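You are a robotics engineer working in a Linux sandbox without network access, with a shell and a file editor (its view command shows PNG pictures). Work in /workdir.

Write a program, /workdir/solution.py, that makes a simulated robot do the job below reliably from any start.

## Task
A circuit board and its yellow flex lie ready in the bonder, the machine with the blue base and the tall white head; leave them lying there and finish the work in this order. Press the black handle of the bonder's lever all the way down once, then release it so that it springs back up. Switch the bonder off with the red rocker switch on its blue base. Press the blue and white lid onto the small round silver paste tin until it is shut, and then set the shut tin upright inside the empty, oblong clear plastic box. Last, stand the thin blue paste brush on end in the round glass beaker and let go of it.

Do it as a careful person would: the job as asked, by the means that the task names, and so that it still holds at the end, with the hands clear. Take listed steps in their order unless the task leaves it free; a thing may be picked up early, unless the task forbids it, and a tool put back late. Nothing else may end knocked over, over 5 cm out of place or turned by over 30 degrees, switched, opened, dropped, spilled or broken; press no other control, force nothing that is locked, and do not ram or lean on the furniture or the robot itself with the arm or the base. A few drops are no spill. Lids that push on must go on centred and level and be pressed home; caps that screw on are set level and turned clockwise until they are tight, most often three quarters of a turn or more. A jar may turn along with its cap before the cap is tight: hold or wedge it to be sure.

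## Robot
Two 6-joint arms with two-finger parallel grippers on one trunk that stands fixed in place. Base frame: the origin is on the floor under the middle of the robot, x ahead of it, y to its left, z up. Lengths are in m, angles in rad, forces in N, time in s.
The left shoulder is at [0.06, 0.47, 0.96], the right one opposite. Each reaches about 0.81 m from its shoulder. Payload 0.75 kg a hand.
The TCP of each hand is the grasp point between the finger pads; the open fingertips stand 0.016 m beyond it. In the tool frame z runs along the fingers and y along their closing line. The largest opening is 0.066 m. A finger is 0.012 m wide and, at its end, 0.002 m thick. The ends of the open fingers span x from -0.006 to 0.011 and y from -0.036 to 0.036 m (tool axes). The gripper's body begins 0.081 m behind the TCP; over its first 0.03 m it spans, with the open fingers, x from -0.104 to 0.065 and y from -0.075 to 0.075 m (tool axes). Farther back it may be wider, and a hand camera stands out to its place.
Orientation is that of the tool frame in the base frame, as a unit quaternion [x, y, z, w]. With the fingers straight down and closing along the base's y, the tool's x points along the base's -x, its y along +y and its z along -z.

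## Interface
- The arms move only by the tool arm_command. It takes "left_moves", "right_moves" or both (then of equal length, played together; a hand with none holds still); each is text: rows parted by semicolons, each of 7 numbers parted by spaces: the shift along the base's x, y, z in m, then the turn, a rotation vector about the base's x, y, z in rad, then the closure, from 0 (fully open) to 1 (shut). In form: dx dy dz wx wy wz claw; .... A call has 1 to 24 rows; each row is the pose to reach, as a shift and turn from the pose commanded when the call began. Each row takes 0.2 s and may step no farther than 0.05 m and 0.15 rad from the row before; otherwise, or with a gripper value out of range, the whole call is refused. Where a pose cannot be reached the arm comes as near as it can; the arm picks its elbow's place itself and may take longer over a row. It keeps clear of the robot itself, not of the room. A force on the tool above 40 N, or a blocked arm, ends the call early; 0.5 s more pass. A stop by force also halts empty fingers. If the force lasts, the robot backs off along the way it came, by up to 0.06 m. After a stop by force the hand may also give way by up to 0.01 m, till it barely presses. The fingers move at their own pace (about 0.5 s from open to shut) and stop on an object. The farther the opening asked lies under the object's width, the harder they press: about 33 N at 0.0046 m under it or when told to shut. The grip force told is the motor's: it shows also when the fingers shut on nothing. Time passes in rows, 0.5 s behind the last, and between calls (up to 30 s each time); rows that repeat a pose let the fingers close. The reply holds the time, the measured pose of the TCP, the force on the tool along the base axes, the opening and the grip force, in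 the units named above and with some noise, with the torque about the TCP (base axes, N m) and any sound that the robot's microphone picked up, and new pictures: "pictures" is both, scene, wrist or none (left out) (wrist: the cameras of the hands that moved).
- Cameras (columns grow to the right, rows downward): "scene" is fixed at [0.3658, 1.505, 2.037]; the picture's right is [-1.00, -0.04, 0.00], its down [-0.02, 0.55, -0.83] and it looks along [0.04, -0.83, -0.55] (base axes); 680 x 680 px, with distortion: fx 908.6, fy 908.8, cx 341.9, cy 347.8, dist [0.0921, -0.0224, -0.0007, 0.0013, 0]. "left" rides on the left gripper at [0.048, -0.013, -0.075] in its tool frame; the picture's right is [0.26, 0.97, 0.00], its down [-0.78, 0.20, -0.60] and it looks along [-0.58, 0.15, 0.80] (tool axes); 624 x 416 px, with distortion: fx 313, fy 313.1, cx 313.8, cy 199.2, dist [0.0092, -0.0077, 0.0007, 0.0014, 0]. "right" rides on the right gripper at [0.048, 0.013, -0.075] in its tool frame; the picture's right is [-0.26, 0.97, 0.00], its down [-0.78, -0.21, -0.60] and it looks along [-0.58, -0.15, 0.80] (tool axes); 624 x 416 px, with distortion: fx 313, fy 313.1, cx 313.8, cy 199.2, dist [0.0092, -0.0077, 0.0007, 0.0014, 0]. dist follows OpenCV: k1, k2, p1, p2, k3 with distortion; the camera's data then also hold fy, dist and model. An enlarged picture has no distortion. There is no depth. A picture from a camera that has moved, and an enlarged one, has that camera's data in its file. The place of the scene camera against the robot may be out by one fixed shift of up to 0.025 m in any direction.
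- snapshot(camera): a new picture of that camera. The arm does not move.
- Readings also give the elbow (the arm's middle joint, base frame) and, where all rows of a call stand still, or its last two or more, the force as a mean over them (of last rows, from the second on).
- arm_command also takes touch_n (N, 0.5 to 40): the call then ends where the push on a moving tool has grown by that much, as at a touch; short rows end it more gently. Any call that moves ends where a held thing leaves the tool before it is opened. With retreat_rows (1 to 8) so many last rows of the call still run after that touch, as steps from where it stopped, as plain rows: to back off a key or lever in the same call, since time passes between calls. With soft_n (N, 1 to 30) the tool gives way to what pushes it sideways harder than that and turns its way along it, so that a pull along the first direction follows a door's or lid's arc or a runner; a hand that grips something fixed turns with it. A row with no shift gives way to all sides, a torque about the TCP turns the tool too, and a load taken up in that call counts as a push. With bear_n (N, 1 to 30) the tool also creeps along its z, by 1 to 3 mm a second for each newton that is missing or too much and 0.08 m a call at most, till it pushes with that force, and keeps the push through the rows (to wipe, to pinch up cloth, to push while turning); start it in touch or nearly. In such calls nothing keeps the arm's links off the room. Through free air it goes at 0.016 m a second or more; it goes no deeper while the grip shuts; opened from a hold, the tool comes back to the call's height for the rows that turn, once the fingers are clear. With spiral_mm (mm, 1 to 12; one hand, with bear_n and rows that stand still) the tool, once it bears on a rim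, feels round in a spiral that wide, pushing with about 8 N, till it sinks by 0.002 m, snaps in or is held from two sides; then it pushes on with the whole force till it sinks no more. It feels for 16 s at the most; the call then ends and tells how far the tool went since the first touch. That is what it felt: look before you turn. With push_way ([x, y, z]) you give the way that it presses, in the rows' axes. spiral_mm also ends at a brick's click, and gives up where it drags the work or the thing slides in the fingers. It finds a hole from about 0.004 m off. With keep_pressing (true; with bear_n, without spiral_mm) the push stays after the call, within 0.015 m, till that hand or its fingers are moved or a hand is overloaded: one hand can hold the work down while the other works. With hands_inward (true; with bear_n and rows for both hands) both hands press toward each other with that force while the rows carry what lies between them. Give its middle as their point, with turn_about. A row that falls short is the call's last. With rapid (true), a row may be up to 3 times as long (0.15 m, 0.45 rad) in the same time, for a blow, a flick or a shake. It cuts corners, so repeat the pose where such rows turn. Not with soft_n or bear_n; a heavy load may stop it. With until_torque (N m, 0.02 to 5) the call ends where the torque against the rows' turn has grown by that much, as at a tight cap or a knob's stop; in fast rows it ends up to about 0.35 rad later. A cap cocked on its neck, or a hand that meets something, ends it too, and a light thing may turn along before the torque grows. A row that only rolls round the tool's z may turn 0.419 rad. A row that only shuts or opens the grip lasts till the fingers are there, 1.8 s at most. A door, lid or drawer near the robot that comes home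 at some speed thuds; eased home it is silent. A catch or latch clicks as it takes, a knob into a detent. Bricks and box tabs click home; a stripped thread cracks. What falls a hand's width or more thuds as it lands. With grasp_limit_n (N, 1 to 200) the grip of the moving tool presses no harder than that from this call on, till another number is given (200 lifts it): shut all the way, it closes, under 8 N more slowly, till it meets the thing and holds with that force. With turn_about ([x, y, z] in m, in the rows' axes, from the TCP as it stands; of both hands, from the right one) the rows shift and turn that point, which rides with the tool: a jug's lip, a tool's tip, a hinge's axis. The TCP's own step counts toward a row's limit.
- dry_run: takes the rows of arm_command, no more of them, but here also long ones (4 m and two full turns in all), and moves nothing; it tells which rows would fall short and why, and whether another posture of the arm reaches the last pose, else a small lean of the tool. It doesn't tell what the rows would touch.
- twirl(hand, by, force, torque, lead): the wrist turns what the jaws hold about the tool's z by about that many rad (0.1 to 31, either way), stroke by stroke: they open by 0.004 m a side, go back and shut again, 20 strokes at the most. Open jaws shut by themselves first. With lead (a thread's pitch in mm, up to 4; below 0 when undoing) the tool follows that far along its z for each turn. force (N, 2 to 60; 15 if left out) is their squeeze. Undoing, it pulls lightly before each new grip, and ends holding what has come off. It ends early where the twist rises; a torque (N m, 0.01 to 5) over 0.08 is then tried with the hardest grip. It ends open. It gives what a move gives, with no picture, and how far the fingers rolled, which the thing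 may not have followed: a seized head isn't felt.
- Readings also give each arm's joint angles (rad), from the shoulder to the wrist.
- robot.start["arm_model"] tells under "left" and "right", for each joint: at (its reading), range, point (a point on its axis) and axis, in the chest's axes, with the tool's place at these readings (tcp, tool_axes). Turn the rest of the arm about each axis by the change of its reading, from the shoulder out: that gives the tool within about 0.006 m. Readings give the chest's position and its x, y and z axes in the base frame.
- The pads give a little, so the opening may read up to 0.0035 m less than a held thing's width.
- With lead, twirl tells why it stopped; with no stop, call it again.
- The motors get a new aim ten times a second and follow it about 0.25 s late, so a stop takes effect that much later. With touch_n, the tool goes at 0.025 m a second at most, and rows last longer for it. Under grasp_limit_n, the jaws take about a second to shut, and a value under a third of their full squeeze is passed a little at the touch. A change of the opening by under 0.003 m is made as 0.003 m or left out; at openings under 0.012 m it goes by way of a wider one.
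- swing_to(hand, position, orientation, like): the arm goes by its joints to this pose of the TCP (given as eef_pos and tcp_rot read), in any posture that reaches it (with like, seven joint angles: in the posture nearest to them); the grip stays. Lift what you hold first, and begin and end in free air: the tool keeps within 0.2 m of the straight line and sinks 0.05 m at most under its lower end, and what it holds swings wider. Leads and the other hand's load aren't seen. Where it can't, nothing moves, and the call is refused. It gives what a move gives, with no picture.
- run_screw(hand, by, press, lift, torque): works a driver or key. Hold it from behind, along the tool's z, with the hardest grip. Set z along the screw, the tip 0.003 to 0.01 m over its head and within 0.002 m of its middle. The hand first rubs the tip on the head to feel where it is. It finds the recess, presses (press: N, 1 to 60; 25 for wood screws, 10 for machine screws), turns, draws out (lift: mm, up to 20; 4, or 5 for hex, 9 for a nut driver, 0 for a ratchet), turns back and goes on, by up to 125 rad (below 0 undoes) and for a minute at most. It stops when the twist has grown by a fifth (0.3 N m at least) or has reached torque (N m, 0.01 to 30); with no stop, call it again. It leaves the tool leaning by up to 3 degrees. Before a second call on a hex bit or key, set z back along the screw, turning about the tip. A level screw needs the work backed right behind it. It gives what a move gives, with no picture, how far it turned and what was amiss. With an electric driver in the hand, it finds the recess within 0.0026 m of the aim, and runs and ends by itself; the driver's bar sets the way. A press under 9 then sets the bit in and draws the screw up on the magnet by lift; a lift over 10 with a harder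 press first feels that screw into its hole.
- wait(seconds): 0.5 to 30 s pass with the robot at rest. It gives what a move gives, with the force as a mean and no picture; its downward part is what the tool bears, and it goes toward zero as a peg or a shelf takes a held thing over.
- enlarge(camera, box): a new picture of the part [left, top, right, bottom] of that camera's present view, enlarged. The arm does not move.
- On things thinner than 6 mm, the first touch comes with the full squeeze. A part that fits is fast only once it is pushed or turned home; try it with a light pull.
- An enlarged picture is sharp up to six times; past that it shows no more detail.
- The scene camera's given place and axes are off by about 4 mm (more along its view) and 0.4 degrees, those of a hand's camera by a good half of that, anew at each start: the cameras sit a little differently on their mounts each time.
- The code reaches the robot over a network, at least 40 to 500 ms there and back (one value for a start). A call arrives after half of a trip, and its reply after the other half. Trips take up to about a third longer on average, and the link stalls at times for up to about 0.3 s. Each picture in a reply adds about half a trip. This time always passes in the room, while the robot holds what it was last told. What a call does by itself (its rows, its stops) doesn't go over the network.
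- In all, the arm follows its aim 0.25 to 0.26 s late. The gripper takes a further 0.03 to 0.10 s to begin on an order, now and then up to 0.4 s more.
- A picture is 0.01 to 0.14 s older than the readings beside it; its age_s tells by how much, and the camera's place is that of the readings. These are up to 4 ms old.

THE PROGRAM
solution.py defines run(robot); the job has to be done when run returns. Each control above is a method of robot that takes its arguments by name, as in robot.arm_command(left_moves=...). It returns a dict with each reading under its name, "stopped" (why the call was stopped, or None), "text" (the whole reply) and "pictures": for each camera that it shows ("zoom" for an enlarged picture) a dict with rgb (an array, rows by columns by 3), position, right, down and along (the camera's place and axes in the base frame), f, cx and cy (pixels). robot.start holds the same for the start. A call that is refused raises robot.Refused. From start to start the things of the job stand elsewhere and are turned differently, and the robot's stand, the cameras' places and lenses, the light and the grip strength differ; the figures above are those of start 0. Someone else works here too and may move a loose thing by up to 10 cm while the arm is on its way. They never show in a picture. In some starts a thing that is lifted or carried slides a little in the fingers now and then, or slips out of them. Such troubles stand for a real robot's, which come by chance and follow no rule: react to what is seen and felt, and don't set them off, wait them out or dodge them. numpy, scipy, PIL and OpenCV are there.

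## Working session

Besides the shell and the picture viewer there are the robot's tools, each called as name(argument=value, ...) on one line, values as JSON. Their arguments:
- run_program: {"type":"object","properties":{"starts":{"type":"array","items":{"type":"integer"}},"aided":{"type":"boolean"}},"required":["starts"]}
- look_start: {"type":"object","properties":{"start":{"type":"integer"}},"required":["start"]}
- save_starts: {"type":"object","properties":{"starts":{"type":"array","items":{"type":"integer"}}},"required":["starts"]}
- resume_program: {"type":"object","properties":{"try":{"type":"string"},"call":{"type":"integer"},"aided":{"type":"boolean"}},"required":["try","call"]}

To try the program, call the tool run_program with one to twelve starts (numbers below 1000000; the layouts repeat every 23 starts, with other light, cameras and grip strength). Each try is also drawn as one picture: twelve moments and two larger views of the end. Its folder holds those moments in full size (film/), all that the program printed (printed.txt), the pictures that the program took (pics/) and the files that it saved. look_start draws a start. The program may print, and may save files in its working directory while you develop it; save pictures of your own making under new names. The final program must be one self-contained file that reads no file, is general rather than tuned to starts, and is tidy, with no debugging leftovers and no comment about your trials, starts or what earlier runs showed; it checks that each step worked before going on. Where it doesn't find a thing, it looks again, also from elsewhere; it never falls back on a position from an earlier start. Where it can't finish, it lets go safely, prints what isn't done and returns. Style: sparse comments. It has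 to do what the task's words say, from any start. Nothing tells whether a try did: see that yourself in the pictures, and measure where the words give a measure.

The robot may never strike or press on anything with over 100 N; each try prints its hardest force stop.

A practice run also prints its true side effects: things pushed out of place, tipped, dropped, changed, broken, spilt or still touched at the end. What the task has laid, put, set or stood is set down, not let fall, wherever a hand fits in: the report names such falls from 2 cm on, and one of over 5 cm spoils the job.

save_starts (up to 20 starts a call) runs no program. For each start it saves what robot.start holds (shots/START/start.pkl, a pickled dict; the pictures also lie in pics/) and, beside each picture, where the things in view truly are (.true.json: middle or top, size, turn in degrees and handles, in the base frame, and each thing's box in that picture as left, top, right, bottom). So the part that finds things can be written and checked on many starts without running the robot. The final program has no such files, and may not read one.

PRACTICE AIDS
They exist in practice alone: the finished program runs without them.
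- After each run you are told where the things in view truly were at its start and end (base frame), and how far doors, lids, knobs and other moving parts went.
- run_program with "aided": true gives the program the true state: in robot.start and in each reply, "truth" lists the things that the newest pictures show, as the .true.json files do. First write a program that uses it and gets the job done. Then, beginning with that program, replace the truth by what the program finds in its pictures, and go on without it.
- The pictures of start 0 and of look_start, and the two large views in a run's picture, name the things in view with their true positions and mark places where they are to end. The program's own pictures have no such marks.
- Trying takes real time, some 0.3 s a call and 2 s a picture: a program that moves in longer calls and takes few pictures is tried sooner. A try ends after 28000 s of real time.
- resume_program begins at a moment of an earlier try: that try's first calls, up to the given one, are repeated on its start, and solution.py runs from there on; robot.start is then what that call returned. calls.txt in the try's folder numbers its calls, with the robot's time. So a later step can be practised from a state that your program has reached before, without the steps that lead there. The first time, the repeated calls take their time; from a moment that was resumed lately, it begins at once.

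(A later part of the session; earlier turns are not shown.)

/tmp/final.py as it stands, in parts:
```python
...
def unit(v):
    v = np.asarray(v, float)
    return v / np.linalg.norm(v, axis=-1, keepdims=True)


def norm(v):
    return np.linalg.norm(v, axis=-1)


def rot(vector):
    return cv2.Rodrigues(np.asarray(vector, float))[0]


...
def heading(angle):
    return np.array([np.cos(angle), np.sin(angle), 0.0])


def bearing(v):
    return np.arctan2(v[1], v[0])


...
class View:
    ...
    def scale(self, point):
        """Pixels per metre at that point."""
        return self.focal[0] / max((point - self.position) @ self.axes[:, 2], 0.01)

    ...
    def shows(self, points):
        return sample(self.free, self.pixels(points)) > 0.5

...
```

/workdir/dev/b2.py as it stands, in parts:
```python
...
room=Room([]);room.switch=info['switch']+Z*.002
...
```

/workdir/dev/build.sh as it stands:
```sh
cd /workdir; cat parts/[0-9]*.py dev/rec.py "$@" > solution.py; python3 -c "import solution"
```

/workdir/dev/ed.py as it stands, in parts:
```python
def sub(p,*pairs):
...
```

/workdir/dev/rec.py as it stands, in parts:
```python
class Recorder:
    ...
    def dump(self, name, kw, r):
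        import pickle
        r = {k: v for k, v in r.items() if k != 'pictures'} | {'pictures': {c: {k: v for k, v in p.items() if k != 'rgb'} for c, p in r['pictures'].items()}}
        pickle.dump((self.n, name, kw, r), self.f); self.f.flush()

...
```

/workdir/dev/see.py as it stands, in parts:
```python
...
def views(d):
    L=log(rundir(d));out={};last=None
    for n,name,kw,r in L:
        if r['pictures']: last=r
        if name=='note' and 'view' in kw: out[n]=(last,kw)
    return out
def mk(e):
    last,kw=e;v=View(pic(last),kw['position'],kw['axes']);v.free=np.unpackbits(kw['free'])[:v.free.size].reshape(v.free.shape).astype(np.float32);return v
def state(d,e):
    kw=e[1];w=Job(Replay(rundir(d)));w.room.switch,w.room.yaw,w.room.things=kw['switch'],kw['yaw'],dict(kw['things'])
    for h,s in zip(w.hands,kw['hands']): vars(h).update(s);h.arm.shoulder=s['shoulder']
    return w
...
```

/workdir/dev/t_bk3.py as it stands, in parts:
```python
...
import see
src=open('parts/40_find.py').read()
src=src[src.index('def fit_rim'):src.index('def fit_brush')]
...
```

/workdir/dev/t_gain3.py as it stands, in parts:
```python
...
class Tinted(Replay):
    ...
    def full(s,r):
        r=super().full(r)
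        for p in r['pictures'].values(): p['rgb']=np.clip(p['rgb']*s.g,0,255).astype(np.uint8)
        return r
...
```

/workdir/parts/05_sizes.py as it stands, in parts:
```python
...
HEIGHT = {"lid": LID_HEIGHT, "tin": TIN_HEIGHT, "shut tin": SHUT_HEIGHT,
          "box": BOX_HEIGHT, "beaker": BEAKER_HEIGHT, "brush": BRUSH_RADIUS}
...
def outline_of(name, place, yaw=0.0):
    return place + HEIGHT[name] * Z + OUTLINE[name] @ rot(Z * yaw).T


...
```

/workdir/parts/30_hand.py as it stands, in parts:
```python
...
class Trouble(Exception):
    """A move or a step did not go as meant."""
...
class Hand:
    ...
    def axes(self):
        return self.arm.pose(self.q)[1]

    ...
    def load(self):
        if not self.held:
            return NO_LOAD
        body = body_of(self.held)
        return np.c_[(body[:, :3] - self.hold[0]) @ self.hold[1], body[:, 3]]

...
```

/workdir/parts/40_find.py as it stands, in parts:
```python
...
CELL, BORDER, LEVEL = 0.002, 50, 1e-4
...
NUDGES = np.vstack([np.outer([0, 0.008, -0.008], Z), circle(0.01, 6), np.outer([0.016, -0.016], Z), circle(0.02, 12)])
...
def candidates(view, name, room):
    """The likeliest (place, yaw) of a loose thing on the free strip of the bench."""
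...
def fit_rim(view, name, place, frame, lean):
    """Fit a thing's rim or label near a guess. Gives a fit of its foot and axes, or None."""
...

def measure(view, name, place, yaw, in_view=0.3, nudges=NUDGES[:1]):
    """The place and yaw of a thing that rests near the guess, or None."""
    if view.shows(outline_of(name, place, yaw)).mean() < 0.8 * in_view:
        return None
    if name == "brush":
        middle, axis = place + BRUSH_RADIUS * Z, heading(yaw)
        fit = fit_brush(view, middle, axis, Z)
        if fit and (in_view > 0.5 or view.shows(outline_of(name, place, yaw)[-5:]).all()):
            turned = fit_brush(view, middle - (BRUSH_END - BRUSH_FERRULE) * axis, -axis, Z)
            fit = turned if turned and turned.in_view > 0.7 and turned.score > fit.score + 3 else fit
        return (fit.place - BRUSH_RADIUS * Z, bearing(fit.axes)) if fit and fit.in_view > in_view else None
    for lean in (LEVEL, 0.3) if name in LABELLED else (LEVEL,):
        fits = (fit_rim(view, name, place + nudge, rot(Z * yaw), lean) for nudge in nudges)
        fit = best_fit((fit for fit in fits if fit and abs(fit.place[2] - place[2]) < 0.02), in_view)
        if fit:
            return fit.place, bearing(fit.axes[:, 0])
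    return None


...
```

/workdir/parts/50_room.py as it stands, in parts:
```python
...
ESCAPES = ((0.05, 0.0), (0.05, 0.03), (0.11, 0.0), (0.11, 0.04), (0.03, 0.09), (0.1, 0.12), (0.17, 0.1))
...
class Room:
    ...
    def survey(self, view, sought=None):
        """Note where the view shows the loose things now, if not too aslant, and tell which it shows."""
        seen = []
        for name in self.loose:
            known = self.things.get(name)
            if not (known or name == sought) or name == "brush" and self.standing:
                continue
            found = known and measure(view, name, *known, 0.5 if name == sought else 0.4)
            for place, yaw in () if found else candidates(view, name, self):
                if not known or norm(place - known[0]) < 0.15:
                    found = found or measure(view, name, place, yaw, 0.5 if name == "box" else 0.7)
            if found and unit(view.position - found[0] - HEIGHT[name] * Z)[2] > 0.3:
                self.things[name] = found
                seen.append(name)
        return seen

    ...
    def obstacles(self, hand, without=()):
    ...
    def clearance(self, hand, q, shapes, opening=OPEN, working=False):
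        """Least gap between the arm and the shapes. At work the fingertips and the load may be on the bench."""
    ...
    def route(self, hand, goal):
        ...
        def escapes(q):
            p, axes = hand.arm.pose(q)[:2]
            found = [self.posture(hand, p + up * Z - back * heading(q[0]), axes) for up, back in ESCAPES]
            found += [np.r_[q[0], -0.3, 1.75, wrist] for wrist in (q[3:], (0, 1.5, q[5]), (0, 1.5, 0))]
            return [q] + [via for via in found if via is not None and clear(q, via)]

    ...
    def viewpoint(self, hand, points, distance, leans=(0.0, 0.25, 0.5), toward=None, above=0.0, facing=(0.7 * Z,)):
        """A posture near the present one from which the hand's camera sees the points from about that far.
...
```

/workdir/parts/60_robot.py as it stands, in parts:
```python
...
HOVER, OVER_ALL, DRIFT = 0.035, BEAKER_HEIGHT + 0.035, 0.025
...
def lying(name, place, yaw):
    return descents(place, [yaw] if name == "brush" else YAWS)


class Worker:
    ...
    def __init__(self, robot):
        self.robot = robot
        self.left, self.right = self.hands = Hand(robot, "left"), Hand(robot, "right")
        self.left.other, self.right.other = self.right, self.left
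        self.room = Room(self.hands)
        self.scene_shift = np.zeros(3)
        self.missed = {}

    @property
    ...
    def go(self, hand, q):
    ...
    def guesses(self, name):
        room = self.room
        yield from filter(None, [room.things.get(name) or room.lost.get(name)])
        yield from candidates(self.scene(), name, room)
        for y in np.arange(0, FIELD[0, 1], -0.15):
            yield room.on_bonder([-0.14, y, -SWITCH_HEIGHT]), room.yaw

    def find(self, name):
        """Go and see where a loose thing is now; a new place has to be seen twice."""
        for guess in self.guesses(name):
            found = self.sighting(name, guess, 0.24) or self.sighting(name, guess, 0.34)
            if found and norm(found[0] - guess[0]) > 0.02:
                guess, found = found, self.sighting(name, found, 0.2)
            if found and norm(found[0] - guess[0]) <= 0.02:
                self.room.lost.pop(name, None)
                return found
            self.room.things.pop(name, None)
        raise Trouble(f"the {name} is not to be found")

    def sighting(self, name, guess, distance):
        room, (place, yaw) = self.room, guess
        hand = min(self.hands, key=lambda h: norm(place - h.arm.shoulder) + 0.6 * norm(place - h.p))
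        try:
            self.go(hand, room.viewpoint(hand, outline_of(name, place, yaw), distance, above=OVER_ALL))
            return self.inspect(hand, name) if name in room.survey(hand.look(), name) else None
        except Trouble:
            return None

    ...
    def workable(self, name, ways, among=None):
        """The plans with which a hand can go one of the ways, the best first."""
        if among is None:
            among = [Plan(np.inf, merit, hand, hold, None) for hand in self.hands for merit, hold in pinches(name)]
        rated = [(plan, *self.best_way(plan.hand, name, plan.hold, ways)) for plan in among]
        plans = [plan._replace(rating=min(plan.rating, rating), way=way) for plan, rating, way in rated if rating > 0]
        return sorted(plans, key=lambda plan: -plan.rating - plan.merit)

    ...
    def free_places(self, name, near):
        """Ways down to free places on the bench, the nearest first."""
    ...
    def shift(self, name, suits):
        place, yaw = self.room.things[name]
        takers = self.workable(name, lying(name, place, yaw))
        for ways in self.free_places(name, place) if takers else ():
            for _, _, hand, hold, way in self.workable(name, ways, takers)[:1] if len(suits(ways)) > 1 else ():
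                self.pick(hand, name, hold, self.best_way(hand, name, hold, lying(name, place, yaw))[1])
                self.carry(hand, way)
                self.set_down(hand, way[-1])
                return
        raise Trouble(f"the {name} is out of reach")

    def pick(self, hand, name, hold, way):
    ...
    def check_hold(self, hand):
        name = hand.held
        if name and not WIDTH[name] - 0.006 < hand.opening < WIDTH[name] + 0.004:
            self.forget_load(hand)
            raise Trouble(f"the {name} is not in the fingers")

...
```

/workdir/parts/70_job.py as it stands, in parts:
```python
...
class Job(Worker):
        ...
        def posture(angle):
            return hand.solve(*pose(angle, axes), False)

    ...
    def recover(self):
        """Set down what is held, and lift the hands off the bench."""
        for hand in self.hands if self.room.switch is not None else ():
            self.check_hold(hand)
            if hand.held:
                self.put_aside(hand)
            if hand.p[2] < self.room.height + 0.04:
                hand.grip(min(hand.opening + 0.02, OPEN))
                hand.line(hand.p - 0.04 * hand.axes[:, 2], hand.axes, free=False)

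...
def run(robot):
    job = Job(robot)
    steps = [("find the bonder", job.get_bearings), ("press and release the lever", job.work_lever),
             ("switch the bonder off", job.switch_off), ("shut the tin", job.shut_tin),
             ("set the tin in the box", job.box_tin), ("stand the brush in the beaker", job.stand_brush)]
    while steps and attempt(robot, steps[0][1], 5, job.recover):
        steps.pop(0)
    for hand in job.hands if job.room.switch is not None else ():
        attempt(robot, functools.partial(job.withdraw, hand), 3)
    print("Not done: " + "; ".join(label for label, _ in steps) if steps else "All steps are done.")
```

View /workdir/view/a.png

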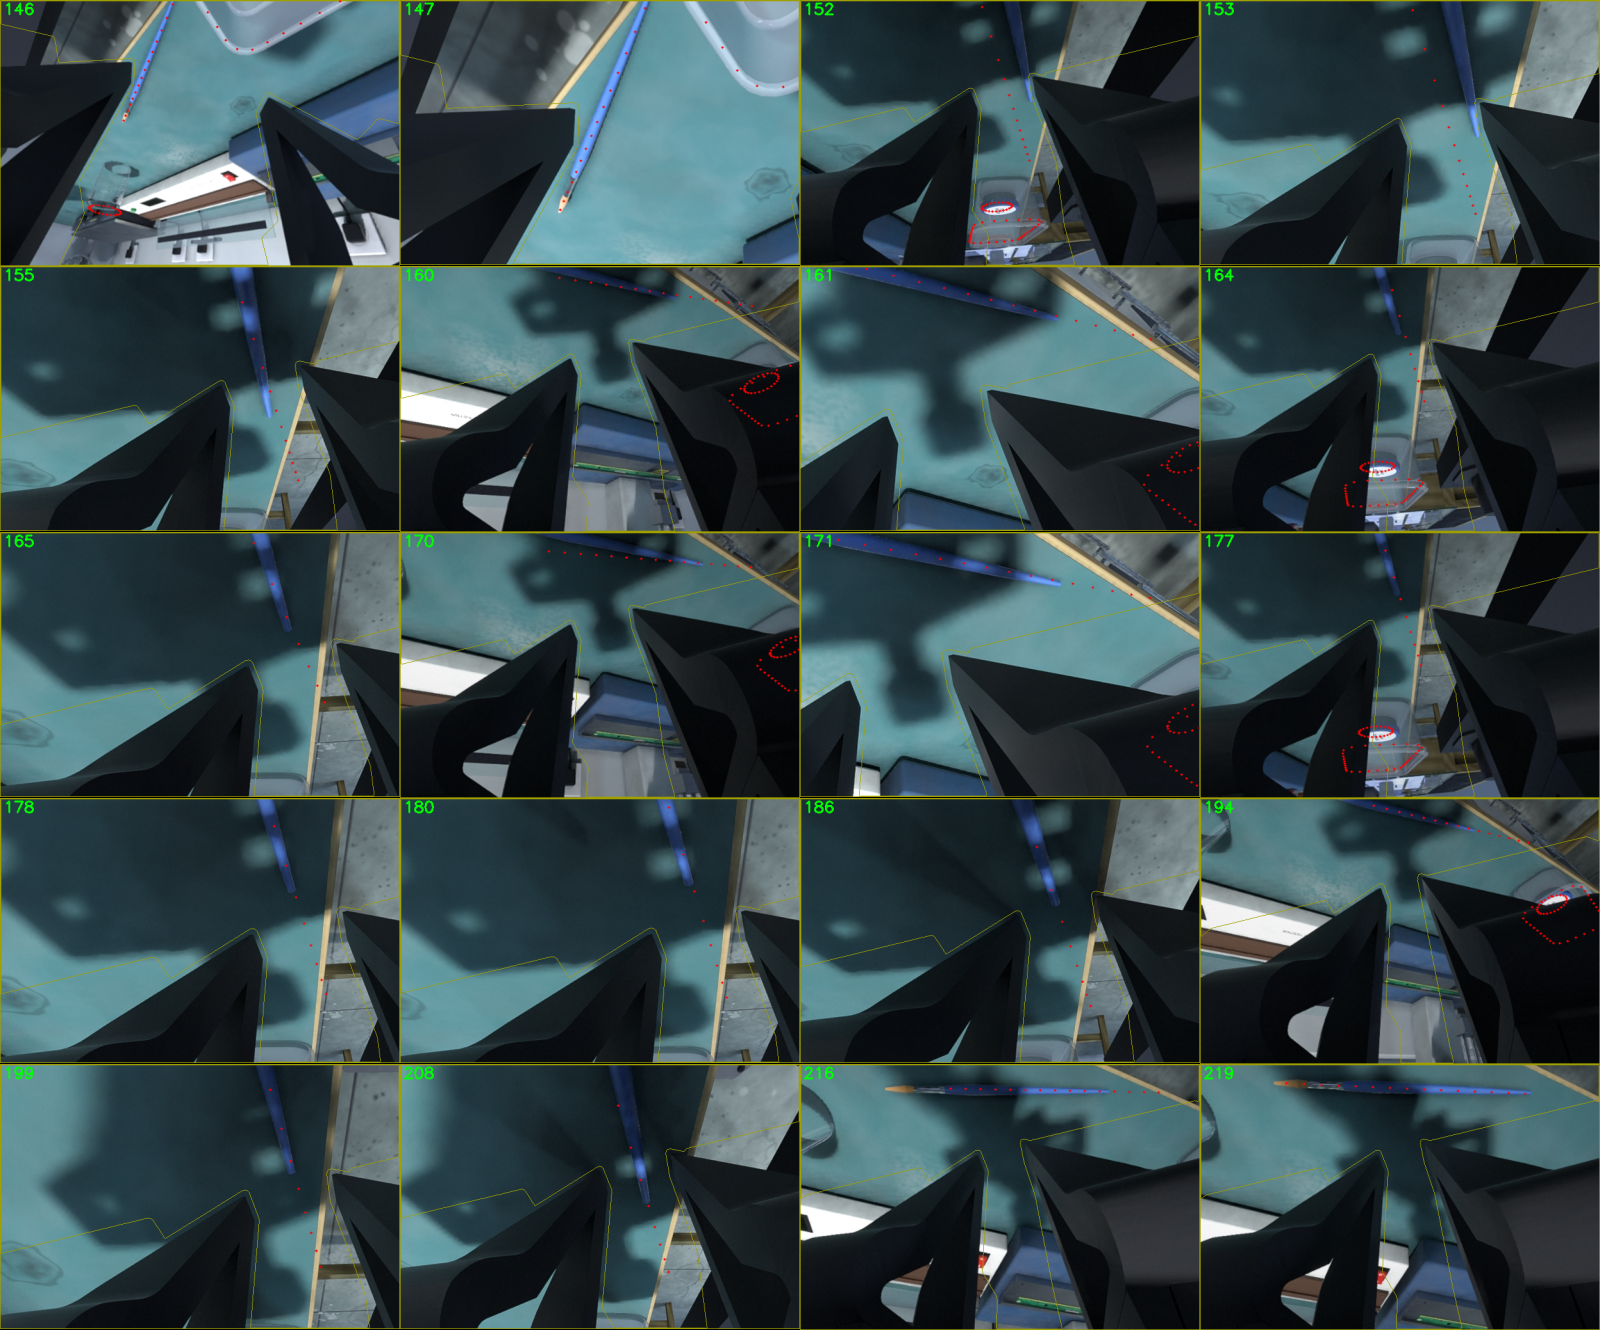

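```bash
cd /workdir && export PYTHONPATH=$PYTHONPATH:dev && cat > dev/t_ghost.py <<'E'
from see import *
cv2.setNumThreads(1)
out=[]
for d in sorted(glob.glob('runs/02[79]_start*')+glob.glob('runs/03*_start*'))[int(sys.argv[1])::2]:
    V=views(d);w=None
    for n,e in V.items():
        if 'zoom' in e[0]['pictures'] or not e[1]['things']: continue
        v=mk(e)
        if w is None: w=state(d,e)
        r=w.room;r.things=dict(e[1]['things'])
        for name,k in r.things.items():
            if name=='brush': continue
            f0=fit_rim(v,name,k[0],rot(Z*k[1]),LEVEL) if v.shows(outline_of(name,*k)).mean()>.1 else None
            for p,y in candidates(v,name,r):
                if v.shows(outline_of(name,p,y)).mean()<.4: continue
                f=fit_rim(v,name,p,rot(Z*y),LEVEL)
                if f and f.in_view>(.5 if name=='box' else .7) and abs(f.place[2]-p[2])<.02 and unit(v.position-f.place-HEIGHT[name]*Z)[2]>.3:
                    out.append((d,n,name,norm((f.place-k[0])[:2]),f,f0,v.scale(f.place+HEIGHT[name]*Z),r.height))
pickle.dump(out,open(f'view/ghost{sys.argv[1]}.pkl','wb')) if False else pickle.dump([(a,b,c,d,tuple(e),f and tuple(f),g,h) for a,b,c,d,e,f,g,h in out],open(f'view/ghost{sys.argv[1]}.pkl','wb'))
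E
(OMP_NUM_THREADS=1 python3 dev/t_ghost.py 0 & OMP_NUM_THREADS=1 python3 dev/t_ghost.py 1; wait); python3 - <<'E'
import pickle,numpy as np
O=sum((pickle.load(open(f'/workdir/view/ghost{i}.pkl','rb')) for i in (0,1)),[])
for name in ('lid','tin','shut tin','box','beaker'):
    T=[o[4][3] for o in O if o[2]==name and o[3]<.025]
    print(name,len(T),np.percentile(T,[0,1,5,10,25,50]).round(2))
    for o in O:
        if o[2]==name and o[3]>=.025: print('   ',o[0][5:],o[1],'d%.3f'%o[3],'dz%.3f'%(o[4][0][2]-o[7]),'score %.2f'%o[4][3],'known',o[5] and np.round(o[5][2:],2),'scale %d'%o[6])
E
```

```text
lid 111 [1. 1. 1. 1. 1. 1.]
tin 21 [0.96 0.97 1.   1.   1.   1.  ]
    029_start329 65 d0.082 dz-0.015 score 1.00 known [1. 1.] scale 769
    029_start329 68 d0.080 dz-0.014 score 1.00 known [1. 1.] scale 712
    029_start331 72 d0.220 dz0.001 score 0.70 known None scale 2713
    031_start329 66 d0.081 dz-0.013 score 1.00 known [1. 1.] scale 778
    032_start23022 74 d0.210 dz-0.011 score 1.00 known [1. 1.] scale 1393
shut tin 124 [0.74 0.76 0.92 0.99 1.   1.  ]
box 39 [0.77 0.77 0.78 0.82 0.89 0.96]
    027_start312 136 d0.032 dz-0.014 score 0.75 known [1.   0.75] scale 589
    031_start336 168 d0.255 dz0.001 score 0.71 known [1.   0.71] scale 1323
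    032_start23010 151 d0.332 dz-0.007 score 0.73 known None scale 2453
    027_start321 212 d0.101 dz-0.002 score 0.80 known None scale 1506
    029_start332 65 d0.332 dz0.001 score 0.70 known None scale 2096
    031_start343 144 d0.316 dz0.008 score 0.72 known [0.79 0.84] scale 1145
beaker 80 [0.52 0.52 0.62 0.72 0.79 0.85]
    027_start314 67 d0.201 dz0.004 score 0.50 known None scale 1938
    029_start327 64 d0.176 dz0.002 score 0.50 known None scale 1964
    029_start331 68 d0.076 dz0.012 score 0.49 known [0.6  0.88] scale 1543
    031_start342 64 d0.216 dz0.005 score 0.53 known None scale 1909
    032_start23000 107 d0.328 dz0.005 score 0.48 known None scale 1318
    032_start23002 176 d0.092 dz-0.000 score 0.91 known None scale 1201
    032_start23004 71 d0.192 dz0.008 score 0.49 known None scale 2048
    032_start23008 65 d0.196 dz0.004 score 0.50 known None scale 2000
    027_start315 64 d0.214 dz0.006 score 0.49 known None scale 1955
    027_start319 65 d0.216 dz0.000 score 0.50 known None scale 1895
    031_start335 67 d0.206 dz0.007 score 0.49 known None scale 2059
    032_start23001 63 d0.220 dz0.007 score 0.49 known None scale 1957
    032_start23005 110 d0.347 dz-0.007 score 0.61 known None scale 2625
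    032_start23009 66 d0.082 dz-0.000 score 0.50 known [0.57 0.85] scale 1953
    032_start23009 69 d0.085 dz0.008 score 0.52 known [0.39 0.93] scale 2050
```

```bash
cd /workdir && export PYTHONPATH=$PYTHONPATH:dev && tail -42 runs/032_start23004/trace.txt | cut -c1-200
```

```text
  -> None held ([ 441.1 -221.7 1072.8] x[ 6.4 37.9 92.3]z[-14.1 -91.2  38.4]) hold [14.7  0.1 18.4] 0.007 
 [179] watch_brush right
  [179] side_views left x[ 6.4 37.9 92.3]z[-14.1 -91.2  38.4]
   -> .
  [180] travel left q-1.27,0.40,0.78,0.16,1.71,-0.54
  [182] beaker_seen_by left
   [182] examine left beaker 0.500
    -> ([ 427.3 -263.5  855.9] 0.004)
   -> ([ 427.3 -263.5  855.9] 0.004)
  -> None held ([ 440.5 -225.2 1061.3] x[ 6.3 37.4 92.5]z[-14.2 -91.4  38. ]) hold [26.8  0.1 19.3] 0.007 
 [187] watch_brush right
  [187] side_views left x[ 5.2 37.3 92.6]z[-14.9 -91.4  37.6]
   -> .
  [187] beaker_seen_by left
   [187] examine left beaker 0.500
    -> ([ 428.  -264.5  852.3] 0.004)
   -> ([ 428.  -264.5  852.3] 0.004)
  -> None held ([ 433.7 -233.   963. ] x[ 5.6 39.5 91.7]z[-14.7 -90.5  39.9]) hold [30.4  0.1 20. ] 0.007 
 [190] let_go right 0.060
  [190] forget_load right
 [192] side_views left x[ 5.6 39.5 91.7]z[-14.7 -90.5  39.9]
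  -> .
 [192] beaker_seen_by left
  [192] examine left beaker 0.500
   -> ([ 425.3 -260.6  854.9] 0.004)
  -> ([ 425.3 -260.6  854.9] 0.004)
 [194] brush_stands .
  -> True
[194] withdraw left
 [194] travel left q-0.00,-0.34,1.59,-0.00,1.89,-0.02
[196] withdraw right
 [196] travel right q-0.00,-0.34,1.58,-0.05,1.89,-0.02
  !! [196] Trouble('the right arm finds no clear way')
 !! [196] Trouble('the right arm finds no clear way')
[196] withdraw right
 [196] travel right q-0.00,-0.34,1.58,-0.05,1.89,-0.02
  !! [196] Trouble('the right arm finds no clear way')
 !! [196] Trouble('the right arm finds no clear way')
[196] withdraw right
 [196] travel right q-0.00,-0.34,1.58,-0.05,1.89,-0.02
  !! [196] Trouble('the right arm finds no clear way')
 !! [196] Trouble('the right arm finds no clear way')
```

```bash
cd /workdir && export PYTHONPATH=$PYTHONPATH:dev && cat > dev/t_park.py <<'E'
from see import *
np.set_printoptions(precision=3,suppress=True,linewidth=160)
d='23004';V=views(d);n=max(V)
w=state(d,V[n]);r=w.room;r.standing=True;h=w.right;w.left.angles=w.left.home
print(r.things,h.q,h.p,h.axes[:,2],h.opening)
S=r.obstacles(h);op=round(h.opening,2)
print('gap',r.clearance(h,h.q,S,op),[round(r.clearance(h,h.q,[s],op),3) for s in S], r.clearance(h,h.q,[],op))
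p,a=h.p,h.axes
for up,back in ESCAPES:
    q=r.posture(h,p+up*Z-back*heading(h.q[0]),a)
    print(up,back,q, None if q is None else np.array([r.clearance(h,x,S,op) for x in np.linspace(h.q,q,8)]))
for b in (.02,.04,.06):
    q=r.posture(h,p-b*a[:,2],a);print(b,q,None if q is None else np.array([r.clearance(h,x,S,op) for x in np.linspace(h.q,q,8)]))
E
python3 dev/t_park.py
```

```text
{'box': (array([0.421, 0.29 , 0.85 ]), np.float64(1.8673658303745433)), 'beaker': (array([ 0.432, -0.264,  0.851]), np.float64(0.004363324156778069)), 'shut tin': (array([0.423, 0.289, 0.855]), np.float64(0.3025634399448677)), 'brush': (array([ 0.432, -0.264,  0.851]), np.float64(0.004363324156778069))} [-0.095  0.35   2.175  1.672  1.603 -2.544] [ 0.421 -0.295  0.993] [0.157 0.984 0.085] 0.03
gap -0.014708120696638976 [np.float64(0.065), np.float64(0.065), np.float64(0.065), np.float64(0.065), np.float64(0.065), np.float64(0.065), np.float64(0.065), np.float64(0.065), np.float64(0.065), np.float64(0.065), np.float64(0.065), np.float64(0.065), np.float64(0.065), np.float64(0.065), np.float64(0.065), np.float64(0.029), np.float64(0.065), np.float64(0.026), np.float64(0.038), np.float64(0.046), np.float64(0.042), np.float64(0.028), np.float64(0.009), np.float64(-0.012), np.float64(-0.003), np.float64(-0.015), np.float64(0.011), np.float64(0.065), np.float64(0.065), np.float64(0.065), np.float64(0.065)] 0.06454280836653159
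0.05 0.0 [-0.095  0.214  2.151  1.676  1.587 -2.384] [-0.015 -0.015 -0.016 -0.017 -0.016 -0.015 -0.016 -0.016]
0.05 0.03 [-0.095  0.14   2.265  1.675  1.591 -2.425] [-0.015 -0.014 -0.016 -0.017 -0.017 -0.02  -0.023 -0.024]
0.11 0.0 [-0.095  0.081  2.083  1.677  1.566 -2.185] [-0.015 -0.017 -0.018 -0.019 -0.02  -0.02  -0.012 -0.001]
0.11 0.04 [-0.095 -0.036  2.231  1.677  1.569 -2.216] [-0.015 -0.013 -0.012 -0.015 -0.015 -0.017 -0.013 -0.001]
0.03 0.09 [-0.095  0.055  2.499  1.671  1.606 -2.573] [-0.015 -0.018 -0.02  -0.019 -0.014 -0.017 -0.013 -0.004]
0.1 0.12 [-0.095 -0.265  2.516  1.677  1.575 -2.271] [-0.015 -0.02  -0.023 -0.024 -0.011 -0.015  0.001  0.018]
0.17 0.1 [-0.095 -0.342  2.31   1.674  1.545 -1.99 ] [-0.015 -0.012 -0.018 -0.02  -0.004  0.022  0.045  0.065]
0.02 [-0.155  0.354  2.178  1.623  1.638 -2.548] [-0.015 -0.015 -0.014 -0.012 -0.01  -0.009 -0.009 -0.009]
0.04 [-0.215  0.36   2.176  1.573  1.673 -2.551] [-0.015 -0.014 -0.011 -0.009 -0.01  -0.008 -0.005 -0.002]
0.06 [-0.274  0.368  2.17   1.524  1.706 -2.554] [-0.015 -0.013 -0.01  -0.01  -0.006 -0.001  0.005  0.013]
```

```bash
cd /workdir && cat dev/t_plan.py; cat dev/t_gap.py | head -40; cat dev/ed.py; cat dev/moves.py | head -30
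```

```text
from t_rim import *
N={'tin':'bonding paste tin','box':'lidded parts box','brush':'paste brush','beaker':'lab beaker'}
class R: pass
def world(s):
    T={t['name']:t for c in ('scene','left','right') for t in json.load(open(f'shots/{s}/pics/000_{c}.true.json'))['things']}
    r=R();r.start=pickle.load(open(f'shots/{s}/start.pkl','rb'));w=Job(r);room=w.room
    room.switch=np.array(T['bonder heater switch']['centre'])+Z*.002
    for n,k in N.items(): room.things[n]=(np.r_[T[k]['centre'][:2],.85],np.radians(T[k]['yaw']))
    room.things['lid']=(room.on_bonder([-.065,-.48,-.058]),0)
    return w
if __name__=='__main__':
  for s in range(int(sys.argv[1]),int(sys.argv[2])):
    w=world(s);room=w.room;out=f'{s:2d}';t=time.time()
    for n,goal in (('lid',w.onto_tin),('shut tin',w.into_box),('brush',w.into_beaker)):
        if n=='shut tin': room.things[n]=room.things.pop('tin');del room.things['lid']
        if n=='brush': del room.things['shut tin']
        f=w.workable(n,goal());o=w.workable(n,lying(n,*room.things[n]),f)
        out+=f' | {n} {len(f)} {len(o)}'
        if o:
            r,h,hold,way=o[0];g=w.best_way(h,n,hold,goal())[1];q=room.posture(h,*tool_pose(hold,*way[-1]));q2=room.posture(h,*tool_pose(hold,*g[-1]))
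            out+=f' {h.side[0]} {r:.1f} l{np.arccos(-hold[1][2,2]):.2f} e{q[2]-.196:.2f}'
            if n=='brush': out+=f' flip{hold[1][1,1]<0} y{bearing(g[0][1][:,0]):.1f} {q2[3:]}'
    print(out,'%.0fs'%(time.time()-t),flush=True)
import glob,re,numpy as np
for f in sorted(glob.glob('runs/01[4569]_*/trace.txt')+glob.glob('runs/02[6-9]_*/trace.txt')+glob.glob('runs/03*/trace.txt')):
    last={};out=[]
    for m in re.finditer(r'examine (\w+) ([a-z ]+) [\d.]+\n\s*-> \(\[([^\]]*)\]',open(f).read()):
        p=np.array([float(x) for x in m[3].split()])
        if m[2] in last and last[m[2]][0]!=m[1] and m[2]!='beaker': out.append((m[2],np.round((p-last[m[2]][1])*(1 if m[1]=='right' else -1)).astype(int).tolist()))
        last[m[2]]=m[1],p
    if any(np.linalg.norm(o[1])>14 for o in out): print(f[5:-10],*out[:3])
def sub(p,*pairs):
    p='/workdir/parts/'+p if '/' not in p else p
    s=open(p).read()
    for a,b in pairs:
        if isinstance(a,tuple):
            i=s.index(a[0]);j=s.index(a[1],i) if a[1] else len(s);s=s[:i]+b+s[j:]
        else:
            assert a in s,a
            s=s.replace(a,b)
    open(p,'w').write(s)
from see import *
for d in sys.argv[1:]:
    last={};prev={}
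    for n,name,kw,r in log(rundir(d)):
        for t in r.get('truth',[]):
            k=t['name']
            if k in ('lab beaker','lidded parts box','bonding paste tin','paste tin lid','paste brush'):
                c=np.array(t['centre'])
                held=any(norm(np.array(r.get(s+'_eef_pos',prev.get(s,[9,9,9])))-c)<.05 for s in ('left','right'))
                if k in last and norm(c-last[k][1])>.004 and not held: print(d,last[k][0],n,name,k,last[k][1]*1000,c*1000,t.get('tilt'),'tcp',[round(norm(np.array(r.get(s+'_eef_pos',[9,9,9]))-last[k][1]),2) for s in ('left','right')])
                last[k]=n,c
        for s in ('left','right'):
            if s+'_eef_pos' in r: prev[s]=r[s+'_eef_pos']
```

```bash
cd /workdir && export PYTHONPATH=$PYTHONPATH:dev && python3 - <<'E'
from ed import sub
sub('40_find.py',
('def measure(view, name, place, yaw, in_view=0.3, nudges=NUDGES[:1]):','def measure(view, name, place, yaw, in_view=0.3, nudges=NUDGES[:1], least_score=0.0):'),
('''        if fit:
            return fit.place, bearing(fit.axes[:, 0])''','''        if fit and fit.score > least_score:
            return fit.place, bearing(fit.axes[:, 0])'''))
sub('50_room.py',
('''            for place, yaw in () if found else candidates(view, name, self):
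                if not known or norm(place - known[0]) < 0.15:
                    found = found or measure(view, name, place, yaw, 0.5 if name == "box" else 0.7)
''','''            stays = found or known and name != "brush" and measure(view, name, *known, 0.2, least_score=0.8)
            needed = 0.55 if name == sought else 0.65 if name == "beaker" else 0.8
            for place, yaw in () if stays else candidates(view, name, self):
                if not found and (not known or norm(place - known[0]) < 0.15):
                    found = measure(view, name, place, yaw, 0.5 if name == "box" else 0.7, least_score=needed)
'''),
('''            found = [self.posture(hand, p + up * Z - back * heading(q[0]), axes) for up, back in ESCAPES]
''','''            shifts = [up * Z - back * heading(q[0]) for up, back in ESCAPES] + [-0.08 * axes[:, 2]]
            found = [self.posture(hand, p + shift, axes) for shift in shifts]
'''))
sub('60_robot.py',
('''        self.missed = {}
''','''        self.missed, self.setbacks = {}, 0
'''),
('''        for guess in self.guesses(name):
            found = self.sighting(name, guess, 0.24) or self.sighting(name, guess, 0.34)
''','''        first, second = np.roll((0.24, 0.34), self.setbacks)
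        for guess in self.guesses(name):
            found = self.sighting(name, guess, first) or self.sighting(name, guess, second)
'''),
('''        try:
            self.go(hand, room.viewpoint(hand, outline_of(name, place, yaw), distance, above=OVER_ALL))
''','''        points = outline_of(name, place, yaw)
        points = np.vstack([points, 1.6 * points - 0.6 * points.mean(axis=0)])
        try:
            self.go(hand, room.viewpoint(hand, points, distance, above=OVER_ALL))
'''),
('''        raise Trouble(f"the {name} is out of reach")
''','''        for other in sorted(self.room.things.keys() - {name}):
            self.find(other)
        raise Trouble(f"the {name} is out of reach")
'''))
sub('70_job.py',
('''        for hand in self.hands if self.room.switch is not None else ():
            self.check_hold(hand)''','''        self.setbacks += 1
        for hand in self.hands if self.room.switch is not None else ():
            self.check_hold(hand)'''),
('steps[0][1], 5,','steps[0][1], 7,'))
E
cat > dev/t_mc.py <<'E'
from see import *
N={'tin':'bonding paste tin','box':'lidded parts box','brush':'paste brush','beaker':'lab beaker'}
rng=np.random.default_rng(int(sys.argv[1]))
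W={}
for d in sorted(glob.glob('runs/02[679]_start*')+glob.glob('runs/03[12]_start*')):
    s=int(d.split('start')[1])%23
    if s in W: continue
    V=views(d)
    for n,e in V.items():
        if len(e[1]['things'])==5: W[s]=(d,e);break
def body(name,p,y):
    o=outline_of(name,p,y)
    if name=='lid': o=p+(o-p)*[1.22,1.22,1]
    return np.c_[o[:,:2],np.full(len(o),p[2]+.005)]
t0=time.time();C=collections.Counter()
while time.time()-t0<float(sys.argv[2]):
    s=rng.choice(list(W));w=state(*W[s]);r=w.room
    for h in w.hands: h.angles=h.home;h.held=None
    name,goal,moved=[('lid',w.onto_tin,'lid'),('lid',w.onto_tin,'tin'),('shut tin',w.into_box,'shut tin'),('shut tin',w.into_box,'box'),('brush',w.into_beaker,'brush'),('brush',w.into_beaker,'beaker')][rng.integers(6)]
    if name!='lid': r.things['shut tin']=r.things.pop('tin');del r.things['lid']
    if name=='brush': del r.things['shut tin']
    p,y=r.things[moved];sh=rng.uniform(.04,.1)*heading(rng.uniform(0,7));p=p+sh;y=y+rng.uniform(-.2,.2)
    P=body(moved,p,y)
    gap=min(f(P).min() for f in r.obstacles(w.left,(moved,'other arm','stand')))
    if gap<.008 or ((P-r.switch)@heading(r.yaw)).min()<-.255: continue
    r.things[moved]=p,y
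    fin=w.workable(name,goal());start=lying(name,*r.things[name]);res='direct'
    if not fin: res='nogoal'
    elif not w.workable(name,start,fin):
        tak=w.workable(name,start);res='nopick'
        if tak:
            res='noshift'
            for ways in w.free_places(name,r.things[name][0]):
                if len(w.workable(name,ways,fin))>1 and w.workable(name,ways,tak): res='shift';break
    C[moved,res]+=1
    if res[:2]=='no': print(s,moved,res,'gap %.3f'%gap,(p*1000).round(),'rel',((p-r.switch)*1000).round(),'y %.2f'%y,len(fin),flush=True)
print(sorted(C.items()))
E
(OMP_NUM_THREADS=1 python3 dev/t_mc.py 0 480 > view/mc0.txt & OMP_NUM_THREADS=1 python3 dev/t_mc.py 1 480 > view/mc1.txt; wait); cat view/mc0.txt view/mc1.txt
```

```text
10 lid nopick gap 0.011 [428. -18. 852.] rel [ -49. -558.  -54.] y 0.04 7
15 brush nopick gap 0.024 [532.  19. 846.] rel [ -43. -423.  -55.] y -1.53 29
[(('beaker', 'direct'), 227), (('beaker', 'shift'), 15), (('box', 'direct'), 132), (('box', 'shift'), 13), (('brush', 'direct'), 124), (('brush', 'nopick'), 1), (('brush', 'shift'), 45), (('lid', 'direct'), 99), (('lid', 'nopick'), 1), (('lid', 'shift'), 10), (('shut tin', 'direct'), 152), (('shut tin', 'shift'), 16), (('tin', 'direct'), 150), (('tin', 'shift'), 4)]
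15 brush nopick gap 0.021 [533.  76. 846.] rel [ -43. -366.  -55.] y -1.56 29
[(('beaker', 'direct'), 218), (('beaker', 'shift'), 17), (('box', 'direct'), 137), (('box', 'shift'), 9), (('brush', 'direct'), 133), (('brush', 'nopick'), 1), (('brush', 'shift'), 31), (('lid', 'direct'), 98), (('lid', 'shift'), 8), (('shut tin', 'direct'), 161), (('shut tin', 'shift'), 22), (('tin', 'direct'), 159), (('tin', 'shift'), 2)]
```

```bash
cd /workdir && sh dev/build.sh dev/trace.py && python3 -c "import solution" && cp -r parts parts_bak9
```

```text
(no output)
```

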